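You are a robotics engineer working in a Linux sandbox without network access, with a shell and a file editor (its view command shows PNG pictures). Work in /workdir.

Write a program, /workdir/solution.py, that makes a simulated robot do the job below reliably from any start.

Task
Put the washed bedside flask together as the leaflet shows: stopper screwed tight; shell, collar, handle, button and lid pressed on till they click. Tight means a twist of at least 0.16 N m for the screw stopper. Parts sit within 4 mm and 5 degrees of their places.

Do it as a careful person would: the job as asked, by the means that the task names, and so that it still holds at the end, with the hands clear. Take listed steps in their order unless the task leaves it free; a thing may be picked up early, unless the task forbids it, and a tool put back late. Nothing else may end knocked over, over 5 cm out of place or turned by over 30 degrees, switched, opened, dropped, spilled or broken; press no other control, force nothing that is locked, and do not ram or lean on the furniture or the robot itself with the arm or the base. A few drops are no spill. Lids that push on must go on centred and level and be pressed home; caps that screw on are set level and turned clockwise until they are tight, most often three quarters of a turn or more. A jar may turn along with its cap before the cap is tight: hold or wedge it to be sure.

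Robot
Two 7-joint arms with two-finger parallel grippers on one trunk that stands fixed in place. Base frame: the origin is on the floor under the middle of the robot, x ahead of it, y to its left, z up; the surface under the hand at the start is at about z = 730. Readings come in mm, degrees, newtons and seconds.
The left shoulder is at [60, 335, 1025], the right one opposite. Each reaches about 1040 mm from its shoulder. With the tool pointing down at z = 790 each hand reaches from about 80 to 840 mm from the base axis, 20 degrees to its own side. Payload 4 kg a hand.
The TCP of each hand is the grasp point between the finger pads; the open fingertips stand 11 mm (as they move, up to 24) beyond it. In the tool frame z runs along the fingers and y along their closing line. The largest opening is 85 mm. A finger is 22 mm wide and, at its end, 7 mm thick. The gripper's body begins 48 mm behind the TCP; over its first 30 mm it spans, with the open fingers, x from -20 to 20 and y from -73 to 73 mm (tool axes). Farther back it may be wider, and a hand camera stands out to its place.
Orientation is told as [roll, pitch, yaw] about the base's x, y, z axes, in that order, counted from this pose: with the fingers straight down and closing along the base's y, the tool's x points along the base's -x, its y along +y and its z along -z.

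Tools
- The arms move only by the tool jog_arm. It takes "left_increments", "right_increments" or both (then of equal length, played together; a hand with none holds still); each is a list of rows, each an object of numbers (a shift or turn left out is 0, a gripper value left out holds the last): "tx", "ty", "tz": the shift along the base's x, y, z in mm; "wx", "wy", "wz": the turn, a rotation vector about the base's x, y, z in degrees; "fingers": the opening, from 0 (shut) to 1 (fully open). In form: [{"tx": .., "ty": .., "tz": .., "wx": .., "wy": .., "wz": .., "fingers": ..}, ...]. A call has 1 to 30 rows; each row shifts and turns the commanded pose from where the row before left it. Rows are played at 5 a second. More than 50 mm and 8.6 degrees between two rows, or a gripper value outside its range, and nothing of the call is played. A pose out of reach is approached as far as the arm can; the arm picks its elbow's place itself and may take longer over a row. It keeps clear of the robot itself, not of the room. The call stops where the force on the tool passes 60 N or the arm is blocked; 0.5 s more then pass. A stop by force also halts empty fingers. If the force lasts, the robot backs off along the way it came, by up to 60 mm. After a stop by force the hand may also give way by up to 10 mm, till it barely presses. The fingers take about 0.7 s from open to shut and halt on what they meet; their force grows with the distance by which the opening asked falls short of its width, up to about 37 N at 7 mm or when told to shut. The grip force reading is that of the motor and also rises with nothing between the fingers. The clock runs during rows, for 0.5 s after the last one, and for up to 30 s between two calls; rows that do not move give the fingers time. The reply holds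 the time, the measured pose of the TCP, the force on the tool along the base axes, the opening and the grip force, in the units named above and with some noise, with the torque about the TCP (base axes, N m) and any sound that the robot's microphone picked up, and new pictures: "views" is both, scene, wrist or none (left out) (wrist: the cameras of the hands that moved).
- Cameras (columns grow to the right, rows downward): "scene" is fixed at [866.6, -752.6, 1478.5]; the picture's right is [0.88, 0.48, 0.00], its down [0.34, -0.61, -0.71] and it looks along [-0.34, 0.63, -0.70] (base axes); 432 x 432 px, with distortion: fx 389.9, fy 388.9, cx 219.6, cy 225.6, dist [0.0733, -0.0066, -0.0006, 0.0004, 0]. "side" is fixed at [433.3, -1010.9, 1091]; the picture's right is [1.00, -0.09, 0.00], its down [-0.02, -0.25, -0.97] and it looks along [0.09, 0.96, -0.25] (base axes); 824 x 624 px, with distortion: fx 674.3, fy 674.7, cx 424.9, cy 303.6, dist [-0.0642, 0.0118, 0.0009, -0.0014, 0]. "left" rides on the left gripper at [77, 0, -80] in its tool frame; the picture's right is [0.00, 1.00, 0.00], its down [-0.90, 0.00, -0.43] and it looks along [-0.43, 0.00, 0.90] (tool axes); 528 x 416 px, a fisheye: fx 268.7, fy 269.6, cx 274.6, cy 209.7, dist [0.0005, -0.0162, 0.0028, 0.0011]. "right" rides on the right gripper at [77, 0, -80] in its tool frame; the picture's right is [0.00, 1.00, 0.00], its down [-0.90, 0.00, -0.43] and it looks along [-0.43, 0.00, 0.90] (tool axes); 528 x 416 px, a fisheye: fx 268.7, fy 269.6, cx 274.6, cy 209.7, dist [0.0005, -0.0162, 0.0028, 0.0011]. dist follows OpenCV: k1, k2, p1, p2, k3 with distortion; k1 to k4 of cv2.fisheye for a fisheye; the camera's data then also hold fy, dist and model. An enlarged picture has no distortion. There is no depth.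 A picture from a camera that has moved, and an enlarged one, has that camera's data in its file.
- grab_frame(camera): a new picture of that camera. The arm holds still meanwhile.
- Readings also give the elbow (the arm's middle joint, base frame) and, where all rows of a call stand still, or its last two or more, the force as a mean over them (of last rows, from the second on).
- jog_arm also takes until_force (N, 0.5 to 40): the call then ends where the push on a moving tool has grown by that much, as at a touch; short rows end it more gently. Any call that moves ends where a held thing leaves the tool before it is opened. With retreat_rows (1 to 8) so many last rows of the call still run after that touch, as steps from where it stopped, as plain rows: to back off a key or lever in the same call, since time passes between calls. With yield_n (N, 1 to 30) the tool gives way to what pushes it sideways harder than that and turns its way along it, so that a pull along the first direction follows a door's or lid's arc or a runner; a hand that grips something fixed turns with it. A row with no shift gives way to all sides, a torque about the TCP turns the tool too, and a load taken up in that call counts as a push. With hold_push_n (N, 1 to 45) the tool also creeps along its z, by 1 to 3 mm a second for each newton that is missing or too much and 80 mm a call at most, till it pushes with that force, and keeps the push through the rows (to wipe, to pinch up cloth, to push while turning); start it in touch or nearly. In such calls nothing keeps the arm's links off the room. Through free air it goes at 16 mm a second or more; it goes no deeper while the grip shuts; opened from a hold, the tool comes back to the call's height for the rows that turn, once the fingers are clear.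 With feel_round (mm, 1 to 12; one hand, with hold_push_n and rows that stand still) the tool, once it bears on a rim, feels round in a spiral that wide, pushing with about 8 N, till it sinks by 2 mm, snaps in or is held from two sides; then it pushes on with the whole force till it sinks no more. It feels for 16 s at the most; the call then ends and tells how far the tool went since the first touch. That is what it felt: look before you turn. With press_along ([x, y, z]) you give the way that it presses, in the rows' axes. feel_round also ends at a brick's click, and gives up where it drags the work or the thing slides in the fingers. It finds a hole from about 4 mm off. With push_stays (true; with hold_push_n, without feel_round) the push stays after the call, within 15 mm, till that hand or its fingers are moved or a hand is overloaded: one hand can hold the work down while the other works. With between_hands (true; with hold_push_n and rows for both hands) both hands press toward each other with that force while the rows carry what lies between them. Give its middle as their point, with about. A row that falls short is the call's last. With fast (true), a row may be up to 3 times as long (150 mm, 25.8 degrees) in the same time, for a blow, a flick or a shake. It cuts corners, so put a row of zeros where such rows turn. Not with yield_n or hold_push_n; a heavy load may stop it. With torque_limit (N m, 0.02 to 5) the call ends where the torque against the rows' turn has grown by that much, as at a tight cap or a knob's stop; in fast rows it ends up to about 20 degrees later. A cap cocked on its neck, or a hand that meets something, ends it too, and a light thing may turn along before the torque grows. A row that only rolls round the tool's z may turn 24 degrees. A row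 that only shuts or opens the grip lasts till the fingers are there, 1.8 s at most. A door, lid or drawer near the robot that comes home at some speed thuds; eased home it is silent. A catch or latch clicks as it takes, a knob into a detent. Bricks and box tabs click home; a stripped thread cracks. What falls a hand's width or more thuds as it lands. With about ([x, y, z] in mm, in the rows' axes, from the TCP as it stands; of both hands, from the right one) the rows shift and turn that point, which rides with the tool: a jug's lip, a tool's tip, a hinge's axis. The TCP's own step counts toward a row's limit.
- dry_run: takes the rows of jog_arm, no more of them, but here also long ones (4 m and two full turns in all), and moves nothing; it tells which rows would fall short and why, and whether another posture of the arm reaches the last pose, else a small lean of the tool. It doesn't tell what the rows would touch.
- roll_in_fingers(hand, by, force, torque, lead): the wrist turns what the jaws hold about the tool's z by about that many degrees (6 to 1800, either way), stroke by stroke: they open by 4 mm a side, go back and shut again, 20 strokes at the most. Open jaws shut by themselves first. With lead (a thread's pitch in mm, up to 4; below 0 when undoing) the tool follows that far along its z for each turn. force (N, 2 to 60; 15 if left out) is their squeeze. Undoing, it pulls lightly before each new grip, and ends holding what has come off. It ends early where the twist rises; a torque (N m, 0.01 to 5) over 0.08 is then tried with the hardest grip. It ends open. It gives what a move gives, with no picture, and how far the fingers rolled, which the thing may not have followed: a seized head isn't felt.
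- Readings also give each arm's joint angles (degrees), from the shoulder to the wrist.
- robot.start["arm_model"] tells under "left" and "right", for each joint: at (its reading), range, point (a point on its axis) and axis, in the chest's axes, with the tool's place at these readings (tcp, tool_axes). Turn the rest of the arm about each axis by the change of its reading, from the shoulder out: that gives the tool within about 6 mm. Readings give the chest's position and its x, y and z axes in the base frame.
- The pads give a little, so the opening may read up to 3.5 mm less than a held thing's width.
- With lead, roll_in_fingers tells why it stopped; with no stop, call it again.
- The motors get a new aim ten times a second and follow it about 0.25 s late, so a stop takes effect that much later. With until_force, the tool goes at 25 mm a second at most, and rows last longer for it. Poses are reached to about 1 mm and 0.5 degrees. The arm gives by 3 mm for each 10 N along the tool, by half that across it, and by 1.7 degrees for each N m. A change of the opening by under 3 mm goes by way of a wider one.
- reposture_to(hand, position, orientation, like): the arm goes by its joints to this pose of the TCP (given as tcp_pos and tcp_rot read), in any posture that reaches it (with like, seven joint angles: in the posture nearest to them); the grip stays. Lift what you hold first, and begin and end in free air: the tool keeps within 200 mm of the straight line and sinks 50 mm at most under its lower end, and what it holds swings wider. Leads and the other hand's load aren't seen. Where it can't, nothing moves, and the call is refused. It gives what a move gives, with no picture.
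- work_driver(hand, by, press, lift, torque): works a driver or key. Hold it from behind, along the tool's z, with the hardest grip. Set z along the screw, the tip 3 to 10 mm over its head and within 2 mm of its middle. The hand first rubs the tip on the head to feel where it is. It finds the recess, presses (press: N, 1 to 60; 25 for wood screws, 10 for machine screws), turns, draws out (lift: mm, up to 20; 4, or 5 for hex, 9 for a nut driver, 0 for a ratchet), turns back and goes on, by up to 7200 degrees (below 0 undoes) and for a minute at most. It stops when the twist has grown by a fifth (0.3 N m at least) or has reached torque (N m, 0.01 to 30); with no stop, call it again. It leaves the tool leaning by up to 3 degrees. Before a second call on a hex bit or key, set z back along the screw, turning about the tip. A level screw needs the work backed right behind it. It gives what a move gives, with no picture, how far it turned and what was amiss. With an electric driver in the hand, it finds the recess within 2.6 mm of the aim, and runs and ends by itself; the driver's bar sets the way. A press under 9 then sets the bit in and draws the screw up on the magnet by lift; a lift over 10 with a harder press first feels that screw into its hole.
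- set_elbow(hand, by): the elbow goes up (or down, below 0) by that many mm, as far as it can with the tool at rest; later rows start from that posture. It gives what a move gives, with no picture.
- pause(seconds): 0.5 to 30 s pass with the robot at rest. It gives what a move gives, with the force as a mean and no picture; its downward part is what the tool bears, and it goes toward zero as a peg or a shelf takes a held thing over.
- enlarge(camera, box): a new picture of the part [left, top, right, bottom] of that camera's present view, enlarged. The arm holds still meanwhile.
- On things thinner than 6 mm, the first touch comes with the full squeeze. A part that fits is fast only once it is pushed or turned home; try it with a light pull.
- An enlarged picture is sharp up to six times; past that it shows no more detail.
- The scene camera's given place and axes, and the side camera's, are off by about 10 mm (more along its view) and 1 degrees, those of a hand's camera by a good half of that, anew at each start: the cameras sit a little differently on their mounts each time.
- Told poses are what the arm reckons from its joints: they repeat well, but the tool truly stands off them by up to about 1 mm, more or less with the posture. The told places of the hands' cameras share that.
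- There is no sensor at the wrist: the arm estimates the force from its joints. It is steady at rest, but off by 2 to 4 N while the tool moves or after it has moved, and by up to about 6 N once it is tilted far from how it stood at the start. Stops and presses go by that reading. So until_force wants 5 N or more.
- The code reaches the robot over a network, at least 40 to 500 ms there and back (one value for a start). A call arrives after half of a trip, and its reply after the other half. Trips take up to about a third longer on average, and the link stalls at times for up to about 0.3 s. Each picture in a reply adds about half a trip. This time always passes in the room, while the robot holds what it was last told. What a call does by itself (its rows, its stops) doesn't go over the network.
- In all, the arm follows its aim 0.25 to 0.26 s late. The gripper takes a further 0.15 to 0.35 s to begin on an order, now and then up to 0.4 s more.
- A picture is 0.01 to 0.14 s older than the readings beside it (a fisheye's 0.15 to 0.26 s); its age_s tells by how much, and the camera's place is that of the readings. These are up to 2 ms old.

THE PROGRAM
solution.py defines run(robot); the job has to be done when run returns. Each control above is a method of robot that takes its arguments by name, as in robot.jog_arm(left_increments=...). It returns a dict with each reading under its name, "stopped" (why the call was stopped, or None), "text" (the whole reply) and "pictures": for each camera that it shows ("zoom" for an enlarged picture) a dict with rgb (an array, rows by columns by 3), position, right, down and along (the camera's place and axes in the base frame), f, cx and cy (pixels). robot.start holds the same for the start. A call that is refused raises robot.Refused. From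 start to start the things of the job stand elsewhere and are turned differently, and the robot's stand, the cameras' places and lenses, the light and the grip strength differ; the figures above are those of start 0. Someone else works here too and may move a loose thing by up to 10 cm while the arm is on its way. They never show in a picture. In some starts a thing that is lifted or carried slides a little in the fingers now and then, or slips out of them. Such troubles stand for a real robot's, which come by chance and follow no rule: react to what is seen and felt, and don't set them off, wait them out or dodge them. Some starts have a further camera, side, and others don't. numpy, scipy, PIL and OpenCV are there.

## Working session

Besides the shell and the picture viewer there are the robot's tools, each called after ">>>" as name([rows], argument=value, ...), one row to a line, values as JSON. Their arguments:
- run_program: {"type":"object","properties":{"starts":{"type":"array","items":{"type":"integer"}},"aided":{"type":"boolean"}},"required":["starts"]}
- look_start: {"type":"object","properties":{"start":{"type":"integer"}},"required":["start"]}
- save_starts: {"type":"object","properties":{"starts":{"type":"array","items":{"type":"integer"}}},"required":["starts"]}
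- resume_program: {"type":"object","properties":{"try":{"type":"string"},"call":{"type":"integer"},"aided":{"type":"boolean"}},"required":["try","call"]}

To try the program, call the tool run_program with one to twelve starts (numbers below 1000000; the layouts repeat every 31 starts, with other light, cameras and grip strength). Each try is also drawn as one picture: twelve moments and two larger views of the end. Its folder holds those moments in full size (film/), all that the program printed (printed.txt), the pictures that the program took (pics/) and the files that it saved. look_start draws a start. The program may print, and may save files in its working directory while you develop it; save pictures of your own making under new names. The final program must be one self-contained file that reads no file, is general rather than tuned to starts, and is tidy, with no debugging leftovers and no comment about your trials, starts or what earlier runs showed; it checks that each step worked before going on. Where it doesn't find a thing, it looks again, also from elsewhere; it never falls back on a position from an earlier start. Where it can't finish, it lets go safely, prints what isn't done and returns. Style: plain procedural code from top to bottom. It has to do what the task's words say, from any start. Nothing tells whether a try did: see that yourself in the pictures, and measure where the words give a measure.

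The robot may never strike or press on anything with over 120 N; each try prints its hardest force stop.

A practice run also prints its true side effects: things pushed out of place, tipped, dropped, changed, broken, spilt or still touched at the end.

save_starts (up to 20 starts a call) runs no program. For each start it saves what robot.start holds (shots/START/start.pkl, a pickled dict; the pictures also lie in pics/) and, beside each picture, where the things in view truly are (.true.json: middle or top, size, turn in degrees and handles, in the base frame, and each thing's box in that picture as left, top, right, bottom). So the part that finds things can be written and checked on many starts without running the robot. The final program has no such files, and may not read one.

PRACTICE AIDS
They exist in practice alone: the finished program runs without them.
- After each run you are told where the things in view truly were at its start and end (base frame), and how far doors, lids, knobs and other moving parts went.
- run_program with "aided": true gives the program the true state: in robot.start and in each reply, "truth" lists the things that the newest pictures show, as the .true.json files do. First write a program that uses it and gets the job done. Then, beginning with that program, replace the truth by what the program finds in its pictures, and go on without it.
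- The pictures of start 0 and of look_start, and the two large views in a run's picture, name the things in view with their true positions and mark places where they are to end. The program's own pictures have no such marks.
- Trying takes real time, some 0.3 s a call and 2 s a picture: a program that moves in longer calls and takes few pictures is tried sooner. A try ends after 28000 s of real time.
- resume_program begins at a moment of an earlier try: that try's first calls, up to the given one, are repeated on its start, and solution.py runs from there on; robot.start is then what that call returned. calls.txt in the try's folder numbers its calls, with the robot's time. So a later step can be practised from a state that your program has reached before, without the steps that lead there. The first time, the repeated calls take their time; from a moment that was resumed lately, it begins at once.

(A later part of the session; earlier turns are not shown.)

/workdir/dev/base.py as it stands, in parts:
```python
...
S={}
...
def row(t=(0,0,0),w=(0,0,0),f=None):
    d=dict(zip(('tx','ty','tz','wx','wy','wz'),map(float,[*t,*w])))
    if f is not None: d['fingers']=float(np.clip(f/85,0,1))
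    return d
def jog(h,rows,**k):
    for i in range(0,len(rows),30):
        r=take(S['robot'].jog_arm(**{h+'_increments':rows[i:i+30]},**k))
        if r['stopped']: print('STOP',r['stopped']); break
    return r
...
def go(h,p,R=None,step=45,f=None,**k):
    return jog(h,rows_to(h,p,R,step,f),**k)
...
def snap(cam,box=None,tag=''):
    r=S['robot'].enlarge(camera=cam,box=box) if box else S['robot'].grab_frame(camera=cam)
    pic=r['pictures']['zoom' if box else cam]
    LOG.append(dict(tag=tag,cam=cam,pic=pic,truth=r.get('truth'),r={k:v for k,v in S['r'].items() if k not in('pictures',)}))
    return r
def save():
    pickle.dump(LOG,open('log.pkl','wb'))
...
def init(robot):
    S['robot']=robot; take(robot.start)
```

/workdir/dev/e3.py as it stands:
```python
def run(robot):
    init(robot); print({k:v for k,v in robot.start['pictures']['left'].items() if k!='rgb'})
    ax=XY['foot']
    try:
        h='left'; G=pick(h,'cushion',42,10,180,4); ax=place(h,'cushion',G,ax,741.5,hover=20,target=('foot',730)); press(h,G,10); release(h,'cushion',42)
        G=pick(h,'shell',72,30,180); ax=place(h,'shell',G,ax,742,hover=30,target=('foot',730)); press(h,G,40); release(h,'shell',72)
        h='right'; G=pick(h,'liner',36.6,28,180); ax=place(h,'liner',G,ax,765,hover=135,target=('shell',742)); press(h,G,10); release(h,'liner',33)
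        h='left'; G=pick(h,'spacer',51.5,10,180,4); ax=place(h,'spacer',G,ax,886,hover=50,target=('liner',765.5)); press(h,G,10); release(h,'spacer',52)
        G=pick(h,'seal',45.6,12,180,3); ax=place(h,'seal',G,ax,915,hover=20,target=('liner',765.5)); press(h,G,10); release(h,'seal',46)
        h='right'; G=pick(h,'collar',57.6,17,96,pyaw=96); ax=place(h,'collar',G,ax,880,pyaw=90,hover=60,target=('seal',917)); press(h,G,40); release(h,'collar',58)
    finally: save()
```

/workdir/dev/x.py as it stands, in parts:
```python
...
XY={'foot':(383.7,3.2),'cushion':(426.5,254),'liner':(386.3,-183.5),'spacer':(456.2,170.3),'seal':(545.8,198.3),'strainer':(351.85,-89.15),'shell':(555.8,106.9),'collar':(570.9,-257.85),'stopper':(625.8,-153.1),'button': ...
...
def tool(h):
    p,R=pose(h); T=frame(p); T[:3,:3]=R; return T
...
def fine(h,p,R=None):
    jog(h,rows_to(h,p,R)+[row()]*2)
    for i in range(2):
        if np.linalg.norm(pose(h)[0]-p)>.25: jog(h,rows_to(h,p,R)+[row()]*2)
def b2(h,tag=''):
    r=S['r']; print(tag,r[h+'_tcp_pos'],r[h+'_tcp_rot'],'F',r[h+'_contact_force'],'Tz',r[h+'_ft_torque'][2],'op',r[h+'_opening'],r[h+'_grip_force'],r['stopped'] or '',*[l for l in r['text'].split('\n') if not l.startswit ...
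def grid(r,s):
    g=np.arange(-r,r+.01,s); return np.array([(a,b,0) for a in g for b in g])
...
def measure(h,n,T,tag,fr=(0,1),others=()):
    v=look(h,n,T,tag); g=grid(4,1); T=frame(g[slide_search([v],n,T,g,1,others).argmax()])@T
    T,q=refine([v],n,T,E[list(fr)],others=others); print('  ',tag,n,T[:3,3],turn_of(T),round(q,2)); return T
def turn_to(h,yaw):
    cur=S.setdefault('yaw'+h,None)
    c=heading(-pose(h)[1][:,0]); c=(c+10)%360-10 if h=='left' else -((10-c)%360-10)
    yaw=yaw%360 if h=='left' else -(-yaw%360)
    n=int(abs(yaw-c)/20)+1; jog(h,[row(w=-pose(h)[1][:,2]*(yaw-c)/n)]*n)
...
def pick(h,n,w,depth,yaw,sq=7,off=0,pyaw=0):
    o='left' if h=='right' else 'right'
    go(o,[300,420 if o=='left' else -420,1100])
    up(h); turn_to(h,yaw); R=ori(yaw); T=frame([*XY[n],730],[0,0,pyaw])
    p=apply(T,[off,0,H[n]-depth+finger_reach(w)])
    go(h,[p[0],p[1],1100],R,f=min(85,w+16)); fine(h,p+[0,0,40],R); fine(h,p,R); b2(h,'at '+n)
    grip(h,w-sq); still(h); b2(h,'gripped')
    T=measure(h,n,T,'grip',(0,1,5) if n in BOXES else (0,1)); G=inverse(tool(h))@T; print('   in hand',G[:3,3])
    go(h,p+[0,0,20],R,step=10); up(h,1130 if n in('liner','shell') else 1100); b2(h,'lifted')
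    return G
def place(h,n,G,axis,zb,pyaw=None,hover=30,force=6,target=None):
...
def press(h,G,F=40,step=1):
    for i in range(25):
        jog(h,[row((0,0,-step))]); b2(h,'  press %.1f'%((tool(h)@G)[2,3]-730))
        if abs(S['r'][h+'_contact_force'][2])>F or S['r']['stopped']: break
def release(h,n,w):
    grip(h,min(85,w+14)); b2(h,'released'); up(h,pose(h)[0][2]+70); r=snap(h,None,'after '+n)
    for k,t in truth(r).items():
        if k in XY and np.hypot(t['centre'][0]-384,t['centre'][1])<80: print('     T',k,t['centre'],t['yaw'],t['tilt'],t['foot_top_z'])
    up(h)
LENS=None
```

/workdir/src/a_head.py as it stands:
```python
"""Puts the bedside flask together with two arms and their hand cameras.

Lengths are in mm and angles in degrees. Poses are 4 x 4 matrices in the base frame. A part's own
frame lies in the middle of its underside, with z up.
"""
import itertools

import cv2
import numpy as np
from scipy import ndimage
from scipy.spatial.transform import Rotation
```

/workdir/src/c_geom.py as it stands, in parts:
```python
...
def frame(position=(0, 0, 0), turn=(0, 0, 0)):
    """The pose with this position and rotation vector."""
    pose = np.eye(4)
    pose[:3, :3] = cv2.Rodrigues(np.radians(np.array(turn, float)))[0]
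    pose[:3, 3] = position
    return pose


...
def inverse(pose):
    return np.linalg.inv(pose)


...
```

>>> run_program(starts=[29], aided=true)

```text
start 29: the program ran to its end; ended at 357 s after 261 calls; force stops 0; side effects: none; picture: runs/006_start29/film.png
truly, at the start (base frame, mm): flask foot middle [384.0, 3.0, 741.0], turned -153.0 degrees; rubber cushion middle [427.0, 254.0, 742.0], turned 176.0 degrees; glass liner middle [387.0, -184.0, 811.0], turned -94.0 degrees; cork spacer middle [457.0, 170.0, 740.0], turned 158.0 degrees; neck seal middle [547.0, 198.0, 737.0], turned 103.0 degrees; tea strainer middle [352.0, -90.0, 764.0], turned 87.0 degrees; steel shell middle [557.0, 107.0, 805.0], turned -81.0 degrees; spout collar middle [571.0, -255.0, 762.0], turned 96.0 degrees; flask handle middle [503.0, -68.0, 788.0], turned -90.0 degrees; screw stopper middle [626.0, -154.0, 747.0], turned -100.0 degrees; pour button middle [376.0, 196.0, 741.0], turned 91.0 degrees; steel lid middle [327.0, -335.0, 753.0], turned 50.0 degrees; shampoo bottle middle [490.0, -455.0, 794.0], turned -85.0 degrees; leaflet middle [786.0, -46.0, 863.0], turned -92.0 degrees; shower gel bottle middle [360.0, -450.0, 794.0], turned -87.0 degrees; drip dish middle [585.0, -515.0, 739.0], turned -88.0 degrees
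truly, at the end (base frame, mm): flask foot middle [385.0, 1.0, 741.0], turned -150.0 degrees; rubber cushion middle [384.0, 2.0, 754.0], turned 178.0 degrees; glass liner middle [384.0, 1.0, 847.0], turned -95.0 degrees; cork spacer middle [384.0, 1.0, 897.0], turned 156.0 degrees; neck seal middle [384.0, 1.0, 925.0], turned 103.0 degrees; tea strainer middle [352.0, -90.0, 764.0], turned 87.0 degrees; steel shell middle [385.0, 1.0, 817.0], turned -79.0 degrees; spout collar middle [385.0, 5.0, 914.0], turned 90.0 degrees; flask handle middle [503.0, -68.0, 788.0], turned -90.0 degrees; screw stopper middle [626.0, -154.0, 747.0], turned -100.0 degrees; pour button middle [376.0, 196.0, 741.0], turned 91.0 degrees; steel lid middle [327.0, -335.0, 753.0], turned 50.0 degrees
z -0.08 op 57.9 24.6 
  press 157.2 [383.7, 0.2, 953.3] [0.1, -0.1, 90.4] F [2.0, 0.6, 1.0] Tz -0.06 op 57.9 24.0 
  press 155.8 [383.9, 0.3, 951.9] [0.1, -0.1, 90.4] F [0.7, -0.5, 2.3] Tz -0.09 op 57.9 23.6 
  press 154.8 [384.1, 0.5, 950.9] [0.1, -0.1, 90.4] F [0.9, -1.0, 1.0] Tz -0.13 op 57.9 24.3 
  press 153.8 [384.2, 0.3, 949.9] [0.1, -0.1, 90.4] F [1.4, -0.5, 1.9] Tz -0.14 op 57.9 24.6 
  press 153.3 [384.3, 0.4, 949.4] [0.1, 0.0, 90.4] F [1.2, 0.2, 1.4] Tz -0.13 op 57.9 24.8 
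  press 153.1 [383.9, 0.2, 949.2] [0.0, -0.1, 90.4] F [1.6, 1.4, 4.2] Tz -0.09 op 57.9 24.3 
  press 152.4 [384.3, 0.5, 948.5] [-0.1, 0.0, 90.5] F [1.7, 1.4, 5.3] Tz -0.05 op 57.9 24.8  heard: snap
  press 152.4 [384.0, 0.6, 948.5] [-0.2, -0.1, 90.5] F [1.7, 0.1, 5.8] Tz -0.01 op 57.9 25.0 
  press 152.3 [384.1, 0.9, 948.4] [-0.1, -0.1, 90.5] F [1.6, -0.5, 7.9] Tz 0.0 op 57.9 24.7 
  press 152.3 [384.0, 1.0, 948.4] [-0.1, -0.1, 90.5] F [2.0, -1.1, 9.0] Tz 0.04 op 57.9 24.8 
  press 152.1 [384.2, 1.1, 948.2] [-0.1, -0.2, 90.5] F [1.8, -0.9, 12.1] Tz 0.05 op 57.9 24.2 
  press 152.0 [384.2, 1.2, 948.1] [-0.1, -0.2, 90.5] F [1.4, -1.4, 13.2] Tz 0.02 op 57.9 24.7 
  press 152.0 [384.3, 1.3, 948.1] [0.0, -0.3, 90.5] F [0.9, -2.2, 15.8] Tz -0.01 op 57.9 24.5 
  press 152.0 [384.4, 1.5, 948.1] [0.0, -0.4, 90.5] F [0.4, -1.9, 17.6] Tz -0.06 op 57.9 24.8 
  press 151.9 [384.6, 1.4, 948.0] [0.0, -0.2, 90.5] F [-0.4, -1.7, 19.3] Tz -0.15 op 57.9 25.2 
  press 149.9 [384.6, 1.6, 946.0] [-0.1, 0.0, 90.5] F [0.4, -2.7, 17.7] Tz -0.09 op 57.9 25.0 
  press 149.8 [384.8, 1.5, 945.9] [0.0, -0.1, 90.5] F [0.8, -2.7, 19.3] Tz -0.14 op 57.9 24.6 
  press 148.6 [384.2, 1.6, 944.7] [-0.1, -0.1, 90.5] F [1.2, -0.6, 18.9] Tz -0.07 op 57.9 24.8 
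  press 148.5 [384.6, 1.6, 944.6] [0.0, -0.1, 90.5] F [-1.3, -0.5, 19.9] Tz -0.13 op 57.9 25.1 
  press 148.5 [384.6, 1.9, 944.6] [0.0, -0.1, 90.5] F [-2.6, -1.4, 21.9] Tz -0.01 op 57.9 25.2 
  press 148.5 [384.6, 1.5, 944.6] [-0.1, -0.2, 90.5] F [-1.1, 0.3, 23.5] Tz -0.03 op 57.9 25.2 
released [384.3, 1.4, 944.7] [-0.1, -0.1, 90.5] F [0.3, 0.8, 2.0] Tz -0.06 op 72.3 0.0 
     T foot [385.0, 1.0, 741.0] -150.0 0 [730.0, 753.0]
     T cushion [384.0, 2.0, 754.0] 178.0 0 [742.0, 766.0]
     T liner [384.0, 1.0, 847.0] -95.0 0 [766.0, 929.0]
     T spacer [384.0, 1.0, 897.0] 156.0 0 [887.0, 907.0]
     T seal [384.0, 1.0, 925.0] 103.0 0 [918.0, 933.0]
     T shell [385.0, 1.0, 817.0] -79.0 0 [742.0, 892.0]
     T collar [385.0, 5.0, 914.0] 90.0 0 [882.0, 946.0]
```

```bash
cd /workdir; cut -c1-230 $(ls -d runs/* | tail -1)/printed.txt
```

```text
{'position': array([ 472. ,  302.6, 1061.1]), 'right': array([-0.,  1.,  0.]), 'down': array([0.9 , 0.  , 0.43]), 'along': array([ 0.43,  0.  , -0.9 ]), 'f': 268.7, 'cx': 274.6, 'cy': 209.7, 'fy': 269.6, 'dist': array([ 0.  , -0.0
at cushion [426.6, 254.0, 767.1] [-0.1, 0.3, -180.0] F [-0.3, -0.1, 0.3] Tz 0.09 op 58.2 0.0 
gripped [426.5, 254.2, 767.2] [-0.4, 0.1, -179.9] F [0.1, 0.1, 0.2] Tz 0.04 op 41.9 12.3 
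   grip cushion [427.07 254.01 730.  ] [0. 0. 0.] 0.78
   in hand [ 0.5   0.46 37.2 ]
lifted [426.5, 254.0, 1100.8] [0.0, -0.2, -179.8] F [0.5, -0.8, -1.4] Tz -0.04 op 41.9 11.8 
   held expected [354.47   2.87 786.9 ] [0.1 0.  0. ]
   held cushion [353.95   3.02 785.95] [ 0.45 -1.66  0.  ] 0.76
   target foot [384.02   2.57 729.82] [0. 0. 0.] 0.95
hover [383.8, 2.7, 799.0] [-0.4, 0.4, -179.9] F [-0.5, -1.3, -1.1] Tz 0.01 op 41.9 12.0 
STOP stopped in row 28 (left hand): the force on the tool changed by as much as was asked; the commanded pose now lies on the row's line, as far along as the tool got
touch 12.0 [383.6, 2.7, 779.2] [-0.4, 0.3, -179.9] F [-0.8, -0.9, 1.3] Tz 0.03 op 41.9 12.1 stopped in row 28 (left hand): the force on the tool changed by as much as was asked; the commanded pose now lies on the row's line, as fa
  press 12.0 [383.6, 2.7, 779.2] [-0.4, 0.3, -179.9] F [-1.0, -0.5, 3.5] Tz 0.02 op 41.9 11.9 
  press 12.0 [383.7, 2.7, 779.2] [-0.4, 0.3, -179.9] F [-1.0, -0.2, 5.7] Tz 0.03 op 41.9 12.2 
  press 12.0 [383.7, 2.6, 779.2] [-0.4, 0.3, -179.9] F [-2.0, 0.2, 7.6] Tz 0.04 op 41.9 11.7 
  press 11.9 [383.8, 2.6, 779.1] [-0.4, 0.3, -179.9] F [-2.2, 0.4, 9.5] Tz 0.04 op 41.9 12.1 
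  press 11.9 [383.8, 2.5, 779.1] [-0.4, 0.4, -179.9] F [-2.8, 1.1, 11.7] Tz 0.04 op 41.9 12.3 
released [383.7, 2.5, 779.2] [-0.4, 0.3, -179.9] F [-0.9, -0.6, 0.4] Tz 0.03 op 56.3 0.0 
     T foot [385.0, 2.0, 741.0] -153.0 0 [730.0, 753.0]
     T cushion [384.0, 3.0, 754.0] 176.0 0 [742.0, 766.0]
at shell [555.2, 107.2, 865.4] [0.0, -0.3, 179.9] F [-0.5, -0.4, 0.8] Tz -0.01 op 85.1 0.0 
gripped [555.6, 107.5, 865.5] [0.3, 0.4, 179.9] F [0.3, -1.6, -0.3] Tz 0.03 op 70.7 14.7 
   grip shell [557.   107.49 730.  ] [0. 0. 0.] 0.74
   in hand [  0.46  -0.7  135.5 ]
lifted [555.7, 106.9, 1129.9] [-0.2, -0.4, 179.9] F [-0.3, -0.1, -1.7] Tz 0.08 op 70.7 15.1 
   held expected [339.88   2.98 796.82] [-0.  -0.5 -0.2]
   held shell [340.22   3.51 797.76] [ 0.35 -0.72 -0.2 ] 0.89
   target foot [384.07   2.73 729.83] [0. 0. 0.] 0.81
hover [383.2, 2.3, 907.6] [0.3, 0.2, 179.9] F [-0.4, -1.2, -0.7] Tz -0.02 op 70.7 15.1 
STOP stopped in row 30 (left hand): the force on the tool changed by as much as was asked; the commanded pose now lies on the row's line, as far along as the tool got
touch 11.7 [383.0, 2.8, 877.2] [0.3, 0.5, 180.0] F [0.2, -1.3, -1.6] Tz -0.02 op 70.7 14.8 stopped in row 30 (left hand): the force on the tool changed by as much as was asked; the commanded pose now lies on the row's line, as far
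  press 11.6 [383.2, 2.6, 877.1] [0.4, 0.6, 179.9] F [0.1, -1.7, -0.1] Tz 0.02 op 70.7 14.7 
  press 11.6 [383.3, 2.5, 877.1] [0.3, 0.6, 179.9] F [-0.1, -0.9, 3.0] Tz 0.02 op 70.7 14.7 
  press 11.6 [383.3, 2.5, 877.1] [0.3, 0.6, 179.9] F [-0.3, -0.8, 5.8] Tz 0.01 op 70.7 15.1 
  press 11.5 [383.4, 2.4, 877.0] [0.3, 0.6, 179.9] F [-0.9, -0.5, 7.6] Tz -0.02 op 70.7 15.0 
  press 11.3 [383.4, 2.6, 876.8] [0.5, 0.7, 179.8] F [-0.2, -0.9, 8.1] Tz -0.04 op 70.7 14.5 
  press 10.6 [383.7, 2.1, 876.1] [0.4, 0.7, 179.8] F [-0.7, 0.1, 8.6] Tz -0.1 op 70.4 15.6 
  press 10.3 [383.7, 2.2, 875.8] [0.5, 0.7, 179.8] F [0.1, -0.7, 8.2] Tz -0.11 op 70.4 14.7 
  press 9.2 [383.6, 2.4, 874.7] [0.5, 0.7, 179.7] F [-0.3, -1.2, 9.2] Tz -0.13 op 70.4 15.1 
  press 8.4 [383.8, 2.5, 873.9] [0.5, 0.7, 179.7] F [0.1, -1.6, 9.2] Tz -0.14 op 70.4 14.7 
  press 7.1 [383.6, 2.2, 872.6] [0.5, 0.7, 179.7] F [0.1, -1.3, 9.3] Tz -0.08 op 70.4 15.0 
  press 6.2 [383.9, 2.3, 871.7] [0.5, 0.7, 179.7] F [-0.5, -2.3, 8.8] Tz -0.12 op 70.4 13.8 
  press 5.2 [383.7, 2.4, 870.7] [0.4, 0.8, 179.8] F [0.4, -1.3, 8.5] Tz -0.1 op 70.4 13.7 
  press 4.9 [383.8, 2.4, 870.4] [0.5, 0.7, 179.8] F [-0.8, -1.4, 10.2] Tz -0.07 op 70.4 13.9 
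  press 3.4 [384.0, 2.6, 868.9] [0.5, 0.7, 179.8] F [-0.6, -1.1, 9.4] Tz -0.03 op 70.4 13.4 
  press 2.8 [383.9, 2.4, 868.3] [0.5, 0.8, 179.8] F [-0.6, -1.4, 9.6] Tz 0.0 op 70.1 14.1 
  press 2.3 [384.0, 2.5, 867.8] [0.5, 0.7, 179.9] F [-0.8, -0.8, 9.7] Tz 0.05 op 70.1 14.0 
  press 1.1 [384.0, 2.2, 866.6] [0.5, 0.8, 179.9] F [0.3, -0.1, 9.1] Tz 0.02 op 70.1 13.5 
  press -0.2 [383.8, 2.1, 865.3] [0.5, 0.8, 179.9] F [0.2, -1.1, 8.1] Tz 0.02 op 70.1 13.7 
  press -1.5 [384.1, 2.3, 864.0] [0.5, 0.7, 179.9] F [-1.2, -1.3, 8.7] Tz 0.09 op 70.1 13.7 
  press -2.4 [383.9, 2.1, 863.1] [0.4, 0.8, 179.9] F [-0.5, -0.7, 8.9] Tz 0.09 op 70.1 13.6 
  press -3.4 [384.2, 2.1, 862.1] [0.5, 0.7, 179.9] F [-1.4, -1.1, 9.7] Tz 0.08 op 70.1 14.1 
  press -3.4 [384.1, 2.0, 862.1] [0.5, 0.8, 179.9] F [-1.1, -0.4, 11.4] Tz 0.07 op 70.1 13.9 
  press -3.4 [384.1, 1.9, 862.1] [0.5, 0.8, 179.9] F [-1.5, -0.2, 13.8] Tz 0.08 op 70.1 14.1 
  press -3.5 [384.3, 1.9, 862.0] [0.5, 0.7, 179.9] F [-2.4, -0.3, 16.1] Tz 0.09 op 70.1 14.6 
  press -3.6 [384.3, 1.9, 861.9] [0.7, 0.9, 179.9] F [-0.7, 0.0, 16.7] Tz 0.06 op 70.4 14.0 
released [383.9, 2.2, 862.1] [0.6, 0.9, 179.9] F [-0.7, -0.5, 0.3] Tz 0.11 op 85.1 0.1 
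     T foot [385.0, 2.0, 741.0] -150.0 0 [730.0, 753.0]
     T cushion [385.0, 2.0, 754.0] 179.0 0 [742.0, 766.0]
     T shell [385.0, 2.0, 817.0] -79.0 0 [742.0, 892.0]
at liner [386.2, -183.6, 887.5] [-0.1, 0.1, -179.7] F [-0.4, -0.2, 0.6] Tz -0.01 op 53.1 0.0 
gripped [386.1, -183.6, 887.4] [-0.1, 0.1, -179.7] F [-0.9, 0.3, 0.3] Tz -0.02 op 38.1 20.9 
   grip liner [ 386.67 -183.32  730.  ] [0. 0. 0.] 0.77
   in hand [  0.3  -0.  157.4]
lifted [386.6, -183.3, 1130.2] [0.3, -0.1, 179.9] F [1.2, 1.7, -1.4] Tz -0.04 op 38.1 19.8 
   held expected [338.25   3.13 925.1 ] [-0.2  0.3  0. ]
   held liner [338.28   2.88 925.34] [-0.23  0.38  0.  ] 0.88
   target shell [382.93   2.23 736.02] [0. 0. 0.] 0.59
hover [382.5, 1.7, 1058.2] [0.1, -0.1, 179.9] F [-0.4, -0.3, -0.9] Tz -0.02 op 38.1 20.6 
STOP stopped in row 30 (right hand): the force on the tool changed by as much as was asked; the commanded pose now lies on the row's line, as far along as the tool got
touch 36.0 [382.9, 2.2, 923.4] [0.1, 0.0, 179.9] F [1.0, -0.3, 2.3] Tz 0.04 op 38.1 20.1 stopped in row 30 (right hand): the force on the tool changed by as much as was asked; the commanded pose now lies on the row's line, as far 
  press 35.9 [382.9, 2.2, 923.3] [0.1, -0.1, 179.9] F [0.9, -0.9, 3.7] Tz 0.04 op 38.1 20.0 
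  press 35.9 [383.0, 2.2, 923.3] [0.1, -0.1, 179.9] F [0.7, -1.2, 4.7] Tz 0.05 op 38.1 20.7 
  press 35.9 [383.1, 2.3, 923.3] [0.1, -0.1, 179.9] F [0.8, -1.4, 6.6] Tz 0.0 op 38.1 20.2 
  press 35.9 [383.2, 2.3, 923.3] [0.1, -0.1, 179.9] F [-0.1, -2.2, 8.0] Tz 0.06 op 38.1 20.1 
  press 35.8 [383.0, 2.1, 923.2] [0.0, 0.0, 179.9] F [-1.0, -2.1, 9.6] Tz 0.02 op 38.1 20.7 
  press 35.8 [383.5, 2.0, 923.2] [0.0, 0.0, 179.9] F [-0.7, -2.6, 10.8] Tz -0.02 op 38.1 20.5 
released [383.4, 2.0, 923.4] [0.1, -0.1, 179.9] F [-1.3, -0.9, 1.3] Tz 0.02 op 47.7 0.1 
     T foot [385.0, 2.0, 741.0] -150.0 0 [730.0, 753.0]
     T cushion [385.0, 2.0, 754.0] 179.0 0 [742.0, 766.0]
     T liner [384.0, 1.0, 847.0] -95.0 0 [766.0, 929.0]
     T shell [385.0, 2.0, 817.0] -79.0 0 [742.0, 892.0]
at spacer [456.6, 170.4, 760.4] [0.1, -0.1, 179.8] F [0.5, -0.8, -0.4] Tz 0.11 op 67.8 0.0 
gripped [456.6, 170.4, 760.4] [0.1, -0.1, -179.7] F [-0.1, -0.8, -0.2] Tz 0.03 op 51.8 12.0 
   grip spacer [456.33 169.58 730.  ] [0. 0. 0.] 0.9
   in hand [-0.22  0.76 30.4 ]
lifted [455.3, 170.1, 1100.8] [0.0, 0.1, 179.8] F [0.4, -0.6, 0.2] Tz 0.05 op 51.8 12.0 
   held expected [353.38   2.03 960.9 ] [-0.1 -0.1 -0.6]
   held spacer [353.53   2.54 961.21] [ 0.26 -0.27 -0.6 ] 0.91
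   target liner [382.76   1.07 766.22] [0. 0. 0.] 0.81
hover [383.2, 2.0, 966.1] [0.5, -0.1, 179.7] F [-0.3, -0.1, 0.6] Tz 0.01 op 51.8 12.1 
STOP stopped in row 30 (left hand): the force on the tool changed by as much as was asked; the commanded pose now lies on the row's line, as far along as the tool got
touch 156.7 [383.8, 2.0, 917.1] [0.4, -0.1, 179.7] F [-0.4, -2.4, 0.9] Tz -0.02 op 51.8 11.7 stopped in row 30 (left hand): the force on the tool changed by as much as was asked; the commanded pose now lies on the row's line, as f
  press 156.7 [383.9, 2.0, 917.1] [0.4, -0.1, 179.7] F [-0.9, -2.2, 3.5] Tz -0.01 op 51.8 12.0 
  press 156.7 [383.7, 1.8, 917.1] [0.4, 0.0, 179.7] F [-0.2, -1.2, 5.5] Tz -0.01 op 51.8 11.8 
  press 156.6 [384.1, 1.7, 917.0] [0.4, 0.0, 179.7] F [-0.8, -1.4, 7.2] Tz 0.03 op 51.8 12.3 
  press 156.6 [384.1, 1.7, 917.0] [0.4, 0.0, 179.7] F [-0.7, -1.4, 6.8] Tz 0.02 op 51.8 12.6 
  press 156.3 [384.2, 1.6, 916.7] [0.6, 0.0, 179.7] F [-0.7, -0.8, 8.6] Tz 0.0 op 51.8 13.1 
  press 155.3 [383.9, 1.5, 915.7] [0.6, 0.1, 179.7] F [0.5, -0.3, 8.3] Tz 0.05 op 51.8 12.0 
  press 154.9 [384.3, 1.2, 915.3] [0.5, -0.1, 179.7] F [-0.4, -0.3, 9.0] Tz 0.04 op 51.8 11.7 
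  press 154.8 [383.9, 1.4, 915.2] [0.5, 0.1, 179.7] F [0.3, -0.3, 9.7] Tz 0.06 op 51.8 12.8 
  press 154.7 [384.3, 1.1, 915.1] [0.3, 0.0, 179.7] F [-0.1, 0.1, 14.8] Tz 0.04 op 51.8 12.6 
released [384.2, 1.4, 915.2] [0.4, -0.1, 179.7] F [0.9, -2.2, -0.1] Tz 0.01 op 66.6 0.0 
     T foot [385.0, 2.0, 741.0] -150.0 0 [730.0, 753.0]
     T cushion [385.0, 2.0, 754.0] 179.0 0 [742.0, 766.0]
     T liner [384.0, 1.0, 847.0] -95.0 0 [766.0, 929.0]
     T spacer [384.0, 1.0, 897.0] 158.0 0 [887.0, 907.0]
     T shell [385.0, 2.0, 817.0] -79.0 0 [742.0, 892.0]
at seal [545.7, 198.2, 754.3] [-0.1, 0.2, 179.7] F [0.0, -1.0, 0.5] Tz 0.07 op 61.1 0.1 
gripped [545.7, 198.1, 754.3] [-0.1, 0.2, 179.7] F [0.8, -1.1, 0.4] Tz 0.07 op 44.8 5.5 
   grip seal [546.05 197.89 730.  ] [0. 0. 0.] 0.88
   in hand [ 0.27  0.25 24.3 ]
lifted [545.2, 198.8, 1100.4] [0.3, 0.0, -179.8] F [0.0, -1.4, 0.1] Tz 0.07 op 44.8 5.4 
   held expected [352.91   0.68 959.2 ] [0.2 0.1 0.6]
   held seal [353.2    0.48 960.08] [0.29 0.32 0.6 ] 0.9
   target liner [383.04   0.66 766.02] [0. 0. 0.] 0.72
hover [382.6, -0.0, 959.7] [-0.3, 0.1, -179.8] F [0.8, -2.0, 0.0] Tz -0.09 op 44.8 5.7 
STOP stopped in row 27 (left hand): the force on the tool changed by as much as was asked; the commanded pose now lies on the row's line, as far along as the tool got
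touch 187.5 [382.7, 0.4, 941.8] [-0.3, 0.1, -179.8] F [-0.5, -1.0, 0.8] Tz 0.03 op 44.8 5.9 stopped in row 27 (left hand): the force on the tool changed by as much as was asked; the commanded pose now lies on the row's line, as fa
  press 187.5 [382.9, 0.3, 941.8] [-0.2, 0.1, -179.8] F [0.1, -1.2, 2.9] Tz 0.05 op 44.8 5.1 
  press 187.4 [382.9, 0.3, 941.7] [-0.2, 0.2, -179.8] F [-0.3, -0.6, 4.9] Tz 0.01 op 44.8 5.9 
  press 187.4 [383.1, 0.2, 941.7] [-0.2, 0.2, -179.7] F [-0.6, -0.2, 6.8] Tz 0.0 op 44.8 5.5 
  press 186.1 [382.7, 0.5, 940.4] [-0.2, 0.2, -179.7] F [0.1, -0.4, 6.1] Tz -0.02 op 44.8 5.5 
  press 186.1 [383.0, 0.2, 940.4] [-0.2, 0.2, -179.8] F [-0.1, -0.2, 6.5] Tz -0.02 op 44.8 5.4 
  press 184.2 [383.3, 0.2, 938.5] [-0.2, 0.2, -179.7] F [-1.6, 0.3, 6.0] Tz -0.04 op 44.8 5.6 
  press 183.1 [383.2, 0.6, 937.4] [-0.2, 0.2, -179.7] F [-1.2, 0.3, 5.4] Tz -0.04 op 44.8 4.8 
  press 182.5 [383.2, 0.1, 936.8] [-0.2, 0.2, -179.7] F [-1.9, 0.6, 6.2] Tz -0.03 op 44.8 4.7 
  press 180.4 [382.8, 0.4, 934.7] [-0.2, 0.2, -179.7] F [-1.8, 0.1, 5.6] Tz -0.05 op 44.8 5.1 
  press 179.7 [382.8, 0.6, 934.0] [-0.2, 0.2, -179.7] F [-1.5, 0.2, 6.1] Tz -0.01 op 44.8 5.2 
  press 178.7 [383.0, 0.3, 933.0] [-0.2, 0.2, -179.7] F [-1.4, -0.3, 6.4] Tz 0.06 op 44.5 4.9 
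  press 177.8 [382.7, 0.7, 932.1] [-0.2, 0.2, -179.8] F [0.0, -0.7, 5.8] Tz 0.11 op 44.5 4.8 
  press 176.9 [382.7, 0.2, 931.2] [-0.2, 0.2, -179.8] F [-0.6, -0.5, 6.5] Tz 0.11 op 44.5 4.8 
  press 175.9 [382.8, 0.1, 930.2] [-0.2, 0.1, -179.8] F [-0.8, -0.6, 6.1] Tz 0.08 op 44.5 4.8 
  press 174.9 [383.0, 0.2, 929.2] [-0.3, 0.1, -179.8] F [-0.1, -0.3, 6.3] Tz 0.06 op 44.5 4.1 
  press 174.4 [382.9, 0.4, 928.7] [-0.2, 0.2, -179.8] F [-0.1, -0.8, 8.1] Tz 0.04 op 44.5 5.0 
  press 174.1 [382.9, 0.4, 928.4] [-0.2, 0.2, -179.8] F [-1.3, 0.3, 10.1] Tz 0.03 op 44.5 4.0 
released [382.6, 0.5, 928.7] [-0.1, 0.2, -179.8] F [-0.2, -1.2, -0.2] Tz -0.01 op 60.2 0.0 
     T foot [385.0, 2.0, 741.0] -151.0 0 [730.0, 753.0]
     T cushion [385.0, 2.0, 754.0] 178.0 0 [742.0, 766.0]
     T liner [384.0, 1.0, 847.0] -95.0 0 [766.0, 929.0]
     T spacer [384.0, 1.0, 897.0] 157.0 0 [887.0, 907.0]
     T seal [384.0, 0.0, 925.0] 101.0 0 [918.0, 933.0]
     T shell [385.0, 2.0, 817.0] -79.0 0 [742.0, 892.0]
at collar [571.5, -258.4, 796.1] [0.0, -0.1, 96.1] F [0.2, 0.8, 0.9] Tz 0.01 op 73.6 0.1 
gripped [571.4, -258.4, 796.1] [-0.1, -0.1, 96.1] F [-0.5, 1.1, 1.3] Tz -0.07 op 57.9 24.9 
   grip collar [ 571.26 -258.25  730.  ] [ 0.    0.   95.65] 0.93
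   in hand [-0.05  0.24 66.1 ]
lifted [569.7, -257.9, 1099.7] [0.0, 0.1, 96.0] F [-0.7, 0.6, 0.4] Tz -0.07 op 57.9 24.1 
   held expected [382.79  45.8  964.9 ] [ 0.08 -0.23 89.95]
   held collar [382.3   45.61 965.38] [ 0.4  -0.26 89.95] 0.86
   target seal [383.31   0.27 919.35] [0. 0. 0.] 0.74
hover [383.8, 0.5, 1006.2] [0.2, 0.0, 90.5] F [-0.9, -0.1, 0.7] Tz -0.16 op 57.9 24.5 
STOP stopped in row 26 (right hand): the force on the tool changed by as much as was asked; the commanded pose now lies on the row's line, as far along as the tool got
touch 162.2 [383.7, 0.0, 958.3] [0.2, -0.1, 90.4] F [1.1, -1.7, 1.2] Tz -0.02 op 57.9 25.1 stopped in row 26 (right hand): the force on the tool changed by as much as was asked; the commanded pose now lies on the row's line, as fa
  press 162.1 [383.8, 0.0, 958.2] [0.1, -0.1, 90.4] F [0.9, -1.6, 3.1] Tz -0.01 op 57.9 24.7 
  press 161.9 [384.0, 0.2, 958.0] [0.0, -0.2, 90.5] F [-0.3, -1.3, 5.0] Tz -0.04 op 57.9 24.7 
  press 161.6 [384.6, 0.6, 957.7] [-0.2, -0.3, 90.4] F [-0.5, -1.8, 7.4] Tz -0.09 op 57.9 24.6 
  press 158.4 [384.1, 0.3, 954.5] [0.2, -0.1, 90.4] F [0.5, 1.1, 0.8] Tz -0.08 op 57.9 24.6 
  press 157.2 [383.7, 0.2, 953.3] [0.1, -0.1, 90.4] F [2.0, 0.6, 1.0] Tz -0.06 op 57.9 24.0 
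  press 155.8 [383.9, 0.3, 951.9] [0.1, -0.1, 90.4] F [0.7, -0.5, 2.3] Tz -0.09 op 57.9 23.6 
  press 154.8 [384.1, 0.5, 950.9] [0.1, -0.1, 90.4] F [0.9, -1.0, 1.0] Tz -0.13 op 57.9 24.3 
  press 153.8 [384.2, 0.3, 949.9] [0.1, -0.1, 90.4] F [1.4, -0.5, 1.9] Tz -0.14 op 57.9 24.6 
  press 153.3 [384.3, 0.4, 949.4] [0.1, 0.0, 90.4] F [1.2, 0.2, 1.4] Tz -0.13 op 57.9 24.8 
  press 153.1 [383.9, 0.2, 949.2] [0.0, -0.1, 90.4] F [1.6, 1.4, 4.2] Tz -0.09 op 57.9 24.3 
  press 152.4 [384.3, 0.5, 948.5] [-0.1, 0.0, 90.5] F [1.7, 1.4, 5.3] Tz -0.05 op 57.9 24.8  heard: snap
  press 152.4 [384.0, 0.6, 948.5] [-0.2, -0.1, 90.5] F [1.7, 0.1, 5.8] Tz -0.01 op 57.9 25.0 
  press 152.3 [384.1, 0.9, 948.4] [-0.1, -0.1, 90.5] F [1.6, -0.5, 7.9] Tz 0.0 op 57.9 24.7 
  press 152.3 [384.0, 1.0, 948.4] [-0.1, -0.1, 90.5] F [2.0, -1.1, 9.0] Tz 0.04 op 57.9 24.8 
  press 152.1 [384.2, 1.1, 948.2] [-0.1, -0.2, 90.5] F [1.8, -0.9, 12.1] Tz 0.05 op 57.9 24.2 
  press 152.0 [384.2, 1.2, 948.1] [-0.1, -0.2, 90.5] F [1.4, -1.4, 13.2] Tz 0.02 op 57.9 24.7 
  press 152.0 [384.3, 1.3, 948.1] [0.0, -0.3, 90.5] F [0.9, -2.2, 15.8] Tz -0.01 op 57.9 24.5 
  press 152.0 [384.4, 1.5, 948.1] [0.0, -0.4, 90.5] F [0.4, -1.9, 17.6] Tz -0.06 op 57.9 24.8 
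  press 151.9 [384.6, 1.4, 948.0] [0.0, -0.2, 90.5] F [-0.4, -1.7, 19.3] Tz -0.15 op 57.9 25.2 
  press 149.9 [384.6, 1.6, 946.0] [-0.1, 0.0, 90.5] F [0.4, -2.7, 17.7] Tz -0.09 op 57.9 25.0 
  press 149.8 [384.8, 1.5, 945.9] [0.0, -0.1, 90.5] F [0.8, -2.7, 19.3] Tz -0.14 op 57.9 24.6 
  press 148.6 [384.2, 1.6, 944.7] [-0.1, -0.1, 90.5] F [1.2, -0.6, 18.9] Tz -0.07 op 57.9 24.8 
  press 148.5 [384.6, 1.6, 944.6] [0.0, -0.1, 90.5] F [-1.3, -0.5, 19.9] Tz -0.13 op 57.9 25.1 
  press 148.5 [384.6, 1.9, 944.6] [0.0, -0.1, 90.5] F [-2.6, -1.4, 21.9] Tz -0.01 op 57.9 25.2 
  press 148.5 [384.6, 1.5, 944.6] [-0.1, -0.2, 90.5] F [-1.1, 0.3, 23.5] Tz -0.03 op 57.9 25.2 
released [384.3, 1.4, 944.7] [-0.1, -0.1, 90.5] F [0.3, 0.8, 2.0] Tz -0.06 op 72.3 0.0 
     T foot [385.0, 1.0, 741.0] -150.0 0 [730.0, 753.0]
     T cushion [384.0, 2.0, 754.0] 178.0 0 [742.0, 766.0]
     T liner [384.0, 1.0, 847.0] -95.0 0 [766.0, 929.0]
     T spacer [384.0, 1.0, 897.0] 156.0 0 [887.0, 907.0]
     T seal [384.0, 1.0, 925.0] 103.0 0 [918.0, 933.0]
     T shell [385.0, 1.0, 817.0] -79.0 0 [742.0, 892.0]
     T collar [385.0, 5.0, 914.0] 90.0 0 [882.0, 946.0]
```

```bash
cd /workdir; grep -n heard runs/006_start29/printed.txt | sed 's/stopped in.*got//' | cut -c1-200; tail -2 runs/006_start29/calls.txt
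python3 - <<'EOF'
s=open('/workdir/dev/x.py').read()
s=s.replace("r['stopped'] or '',*[l for l in r['text'].split('\\n') if not l.startswith(('left','right','chest','t:'))]","*[l for l in r['text'].split('\\n') if not l.startswith(('left','right','chest','t:','stopped'))]")
s=s.replace("LENS=None","LENS=dict(f=268.7,fy=269.6,cx=274.6,cy=209.7,dist=[0.0005,-0.0162,0.0028,0.0011],model='fisheye')")
s=s.replace("if k in XY and np.hypot","if k in (n,'foot','collar') and np.hypot").replace("; b2(h,'lifted')","").replace("; b2(h,'at '+n)","").replace("; b2(h,'released')","")
s=s.replace("for i in range(25):\n        jog(h,[row((0,0,-step))])","for i in range(9):\n        jog(h,[row((0,0,-step))])")
open('/workdir/dev/x.py','w').write(s)
s=open('/workdir/dev/base.py').read().replace("print('STOP',r['stopped'])","print('STOP',r['stopped'][:70])")
open('/workdir/dev/base.py','w').write(s)
EOF
cat > dev/e4.py <<'EOF'
def run(robot):
    init(robot)
    ax=np.array([384.2,1.2]); h='right'
    try:
        G=pick(h,'handle',17.6,9,-90,sq=18,off=-8,pyaw=-89.6)
        turn_to(h,90)
        at=lambda C,x,z:C@frame([62.9+x,0,29.8-107+z])@inverse(G)
        C=frame([*ax,882],[0,0,90]); T=at(C,50,40); go(h,[T[0,3],T[1,3],1100]); fine(h,T[:3,3],T[:3,:3])
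        C=measure(h,'collar',C,'target',(0,1,5),others=[('handle',tool(h)@G)]); print((tool(h)@G)[:3,3]); measure(h,'handle',tool(h)@G,'held',range(6))
        T=at(C,50,23); go(h,T[:3,3],T[:3,:3]);T=at(C,0,23); fine(h,T[:3,3],T[:3,:3]); b2(h,'hover'); snap(h,[174,170,374,370],'hover handle')
        jog(h,[row((0,0,-1.5))]*20,until_force=6); b2(h,'touch %.1f'%((tool(h)@G)[2,3]-730)); press(h,G,18,2); release(h,'handle',18)
        S['cyaw']=90
        G=pick(h,'strainer',37.6,8,180,sq=40); ax=place(h,'strainer',G,ax,887.6,hover=65,target=('collar',882)); press(h,G,8,2); release(h,'strainer',38)
        G=pick(h,'stopper',45.8,18,150,sq=50); ax=place(h,'stopper',G,ax,937.6,hover=28,target=('collar',882)); press(h,G,8,2)
    finally: save()
EOF
cat > mk.sh <<'EOF'
cat src/a_head.py src/b_shapes.py src/c_geom.py src/d_vision.py dev/base.py dev/x.py dev/$1.py > solution.py; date
EOF
sh mk.sh e4
```

```text
31:touch 11.7 [383.0, 2.8, 877.2] [0.3, 0.5, 180.0] F [0.2, -1.3, -1.6] Tz -0.02 op 70.7 14.8 
165:  press 152.4 [384.3, 0.5, 948.5] [-0.1, 0.0, 90.5] F [1.7, 1.4, 5.3] Tz -0.05 op 57.9 24.8  heard: snap
260 355.1 s grab_frame
261 356.5 s jog_arm
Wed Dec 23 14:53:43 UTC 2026
```

>>> resume_program(try="runs/006_start29", call=260, aided=true)

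```text
start 29: the program ran to its end; ended at 490 s after 95 calls; force stops 0; side effects: vac stopper is still touched; picture: runs/007_start29/film.png
truly, at the start (base frame, mm): flask foot middle [384.0, 3.0, 741.0], turned -153.0 degrees; rubber cushion middle [427.0, 254.0, 742.0], turned 176.0 degrees; glass liner middle [387.0, -184.0, 811.0], turned -94.0 degrees; cork spacer middle [457.0, 170.0, 740.0], turned 158.0 degrees; neck seal middle [547.0, 198.0, 737.0], turned 103.0 degrees; tea strainer middle [352.0, -90.0, 764.0], turned 87.0 degrees; steel shell middle [557.0, 107.0, 805.0], turned -81.0 degrees; spout collar middle [571.0, -255.0, 762.0], turned 96.0 degrees; flask handle middle [503.0, -68.0, 788.0], turned -90.0 degrees; screw stopper middle [626.0, -154.0, 747.0], turned -100.0 degrees; pour button middle [376.0, 196.0, 741.0], turned 91.0 degrees; steel lid middle [327.0, -335.0, 753.0], turned 50.0 degrees; shampoo bottle middle [490.0, -455.0, 794.0], turned -85.0 degrees; leaflet middle [786.0, -46.0, 863.0], turned -92.0 degrees; shower gel bottle middle [360.0, -450.0, 794.0], turned -87.0 degrees; drip dish middle [585.0, -515.0, 739.0], turned -88.0 degrees
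truly, at the end (base frame, mm): flask foot middle [385.0, 2.0, 741.0], turned -151.0 degrees; rubber cushion middle [385.0, 3.0, 754.0], turned 177.0 degrees; glass liner middle [384.0, 2.0, 847.0], turned -95.0 degrees; cork spacer middle [385.0, 2.0, 897.0], turned 155.0 degrees; neck seal middle [385.0, 2.0, 925.0], turned 107.0 degrees; tea strainer middle [385.0, 3.0, 922.0], turned 87.0 degrees; steel shell middle [385.0, 2.0, 817.0], turned -80.0 degrees; spout collar middle [385.0, 6.0, 914.0], turned 89.0 degrees; flask handle middle [386.0, 66.0, 865.0], turned 88.0 degrees; screw stopper middle [385.0, 2.0, 961.0], turned -100.0 degrees; pour button middle [376.0, 196.0, 741.0], turned 91.0 degrees; steel lid middle [327.0, -335.0, 753.0], turned 50.0 degrees; leaflet middle [786.0, -46.0, 863.0], turned -92.0 degrees
6, 0.2, 89.6] F [0.3, -2.4, 4.6] Tz -0.01 op 17.9 25.3 heard: snap
  press 76.0 [384.3, 57.4, 939.0] [-0.5, 0.2, 89.6] F [0.0, -2.3, 9.0] Tz -0.05 op 17.9 24.6
  press 75.8 [384.5, 57.7, 938.8] [-0.5, 0.3, 89.6] F [-0.9, -1.1, 12.3] Tz -0.07 op 17.9 25.0 heard: pop
  press 75.3 [384.5, 57.5, 938.3] [-0.6, 0.2, 89.6] F [0.2, -0.1, 15.1] Tz -0.09 op 17.9 24.5 heard: pop
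  press 74.3 [384.6, 58.0, 937.3] [-0.6, 0.1, 89.6] F [0.6, 2.0, 17.1] Tz -0.12 op 17.9 24.7
  press 74.2 [384.8, 58.3, 937.2] [-0.6, -0.1, 89.6] F [0.3, 2.1, 19.8] Tz -0.08 op 17.9 24.9
     T foot [385.0, 1.0, 741.0] -151.0 0 [730.0, 753.0]
     T collar [384.0, 5.0, 915.0] 90.0 0 [883.0, 947.0]
     T handle [385.0, 64.0, 866.0] 89.0 0 [807.0, 924.0]
gripped [351.6, -89.0, 813.1] [-0.1, 0.3, 179.7] F [-1.1, -0.9, 5.2] Tz 0.0 op 37.8 25.1
   grip strainer [352.28 -88.84 730.  ] [0. 0. 0.] 0.87
   in hand [ 0.25 -0.02 83.1 ]
   held expected [354.53   0.88 977.3 ] [-0.2 -0.1  0.4]
   held strainer [354.27   0.33 977.55] [-0.72  0.65  0.4 ] 0.88
   target collar [384.58   3.24 883.55] [ 0.  0. 90.] 0.72
hover [383.7, 3.4, 1035.8] [0.3, 0.2, -179.8] F [1.4, -1.2, 2.4] Tz -0.03 op 37.8 25.0
STOP stopped in row 30 (right hand): the force on the tool changed by as mu
touch 158.4 [384.1, 3.4, 971.5] [0.3, 0.2, -179.8] F [1.7, 0.1, 2.0] Tz 0.0 op 37.8 24.7
  press 158.3 [384.2, 3.6, 971.4] [0.2, 0.3, -179.8] F [1.6, -0.3, 4.9] Tz 0.01 op 37.8 24.7
  press 158.2 [384.4, 3.9, 971.3] [-0.1, 0.3, -179.8] F [1.5, -1.3, 8.2] Tz 0.01 op 37.8 24.9
     T foot [385.0, 2.0, 741.0] -151.0 0 [730.0, 753.0]
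     T strainer [385.0, 3.0, 922.0] 87.0 0 [888.0, 956.0]
     T collar [385.0, 6.0, 914.0] 89.0 0 [882.0, 946.0]
gripped [625.8, -153.3, 767.8] [0.2, -0.1, 150.2] F [0.2, -1.6, 1.7] Tz -0.04 op 45.4 24.5
   grip stopper [ 626.33 -153.67  730.  ] [0. 0. 0.] 0.78
   in hand [ 0.71 -0.07 37.8 ]
   held expected [358.86  18.84 990.5 ] [ 0.02 -0.36 -0.4 ]
   held stopper [358.93  18.72 990.83] [-0.02 -0.25 -0.4 ] 0.85
   target collar [384.86   2.38 882.54] [ 0.  0. 90.] 0.7
hover [384.6, 2.5, 1003.6] [0.3, -0.4, 149.9] F [1.1, -2.1, 0.3] Tz -0.04 op 45.4 25.0
STOP stopped in row 21 (right hand): the force on the tool changed by as mu
touch 214.2 [384.7, 2.7, 982.0] [0.3, -0.4, 149.9] F [-1.1, -0.2, 2.8] Tz 0.01 op 45.4 24.4
  press 214.2 [384.8, 2.8, 982.0] [0.3, -0.4, 149.9] F [-0.5, -1.2, 6.1] Tz -0.04 op 45.4 25.2
  press 214.2 [384.8, 2.8, 982.0] [0.2, -0.4, 149.8] F [-0.9, -1.6, 9.8] Tz -0.05 op 45.4 24.9
```

```bash
cd /workdir; D=$(ls -d runs/* | tail -1); echo $D; tail -1 $D/calls.txt; cut -c1-170 $D/printed.txt | head -24
```

```text
runs/007_start29
355 489.9 s jog_arm
gripped [502.0, -59.7, 863.0] [-0.2, 0.2, -90.3] F [0.8, -1.0, 2.6] Tz -0.1 op 17.9 24.7
   grip handle [502.21 -67.   730.  ] [  0.     0.   -89.77] 0.68
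   in hand [ -7.76   0.72 132.97]
   target collar [384.25   1.25 882.  ] [ 0.    0.   90.09] 0.94
[385.59 114.   844.6 ]
   held handle [384.48 114.3  845.02] [ 0.09  0.29 89.45] 0.81
hover [383.8, 56.6, 960.6] [-0.4, 0.1, 89.6] F [1.7, -0.9, 0.5] Tz -0.13 op 17.9 25.0
STOP stopped in row 16 (right hand): the force on the tool changed by as mu
touch 77.2 [384.2, 56.8, 940.2] [-0.5, 0.1, 89.6] F [0.1, -0.9, 5.7] Tz -0.04 op 17.9 25.3
  press 76.1 [384.2, 57.2, 939.1] [-0.6, 0.2, 89.6] F [0.3, -2.4, 4.6] Tz -0.01 op 17.9 25.3 heard: snap
  press 76.0 [384.3, 57.4, 939.0] [-0.5, 0.2, 89.6] F [0.0, -2.3, 9.0] Tz -0.05 op 17.9 24.6
  press 75.8 [384.5, 57.7, 938.8] [-0.5, 0.3, 89.6] F [-0.9, -1.1, 12.3] Tz -0.07 op 17.9 25.0 heard: pop
  press 75.3 [384.5, 57.5, 938.3] [-0.6, 0.2, 89.6] F [0.2, -0.1, 15.1] Tz -0.09 op 17.9 24.5 heard: pop
  press 74.3 [384.6, 58.0, 937.3] [-0.6, 0.1, 89.6] F [0.6, 2.0, 17.1] Tz -0.12 op 17.9 24.7
  press 74.2 [384.8, 58.3, 937.2] [-0.6, -0.1, 89.6] F [0.3, 2.1, 19.8] Tz -0.08 op 17.9 24.9
     T foot [385.0, 1.0, 741.0] -151.0 0 [730.0, 753.0]
     T collar [384.0, 5.0, 915.0] 90.0 0 [883.0, 947.0]
     T handle [385.0, 64.0, 866.0] 89.0 0 [807.0, 924.0]
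gripped [351.6, -89.0, 813.1] [-0.1, 0.3, 179.7] F [-1.1, -0.9, 5.2] Tz 0.0 op 37.8 25.1
   grip strainer [352.28 -88.84 730.  ] [0. 0. 0.] 0.87
   in hand [ 0.25 -0.02 83.1 ]
   held expected [354.53   0.88 977.3 ] [-0.2 -0.1  0.4]
   held strainer [354.27   0.33 977.55] [-0.72  0.65  0.4 ] 0.88
   target collar [384.58   3.24 883.55] [ 0.  0. 90.] 0.72
```

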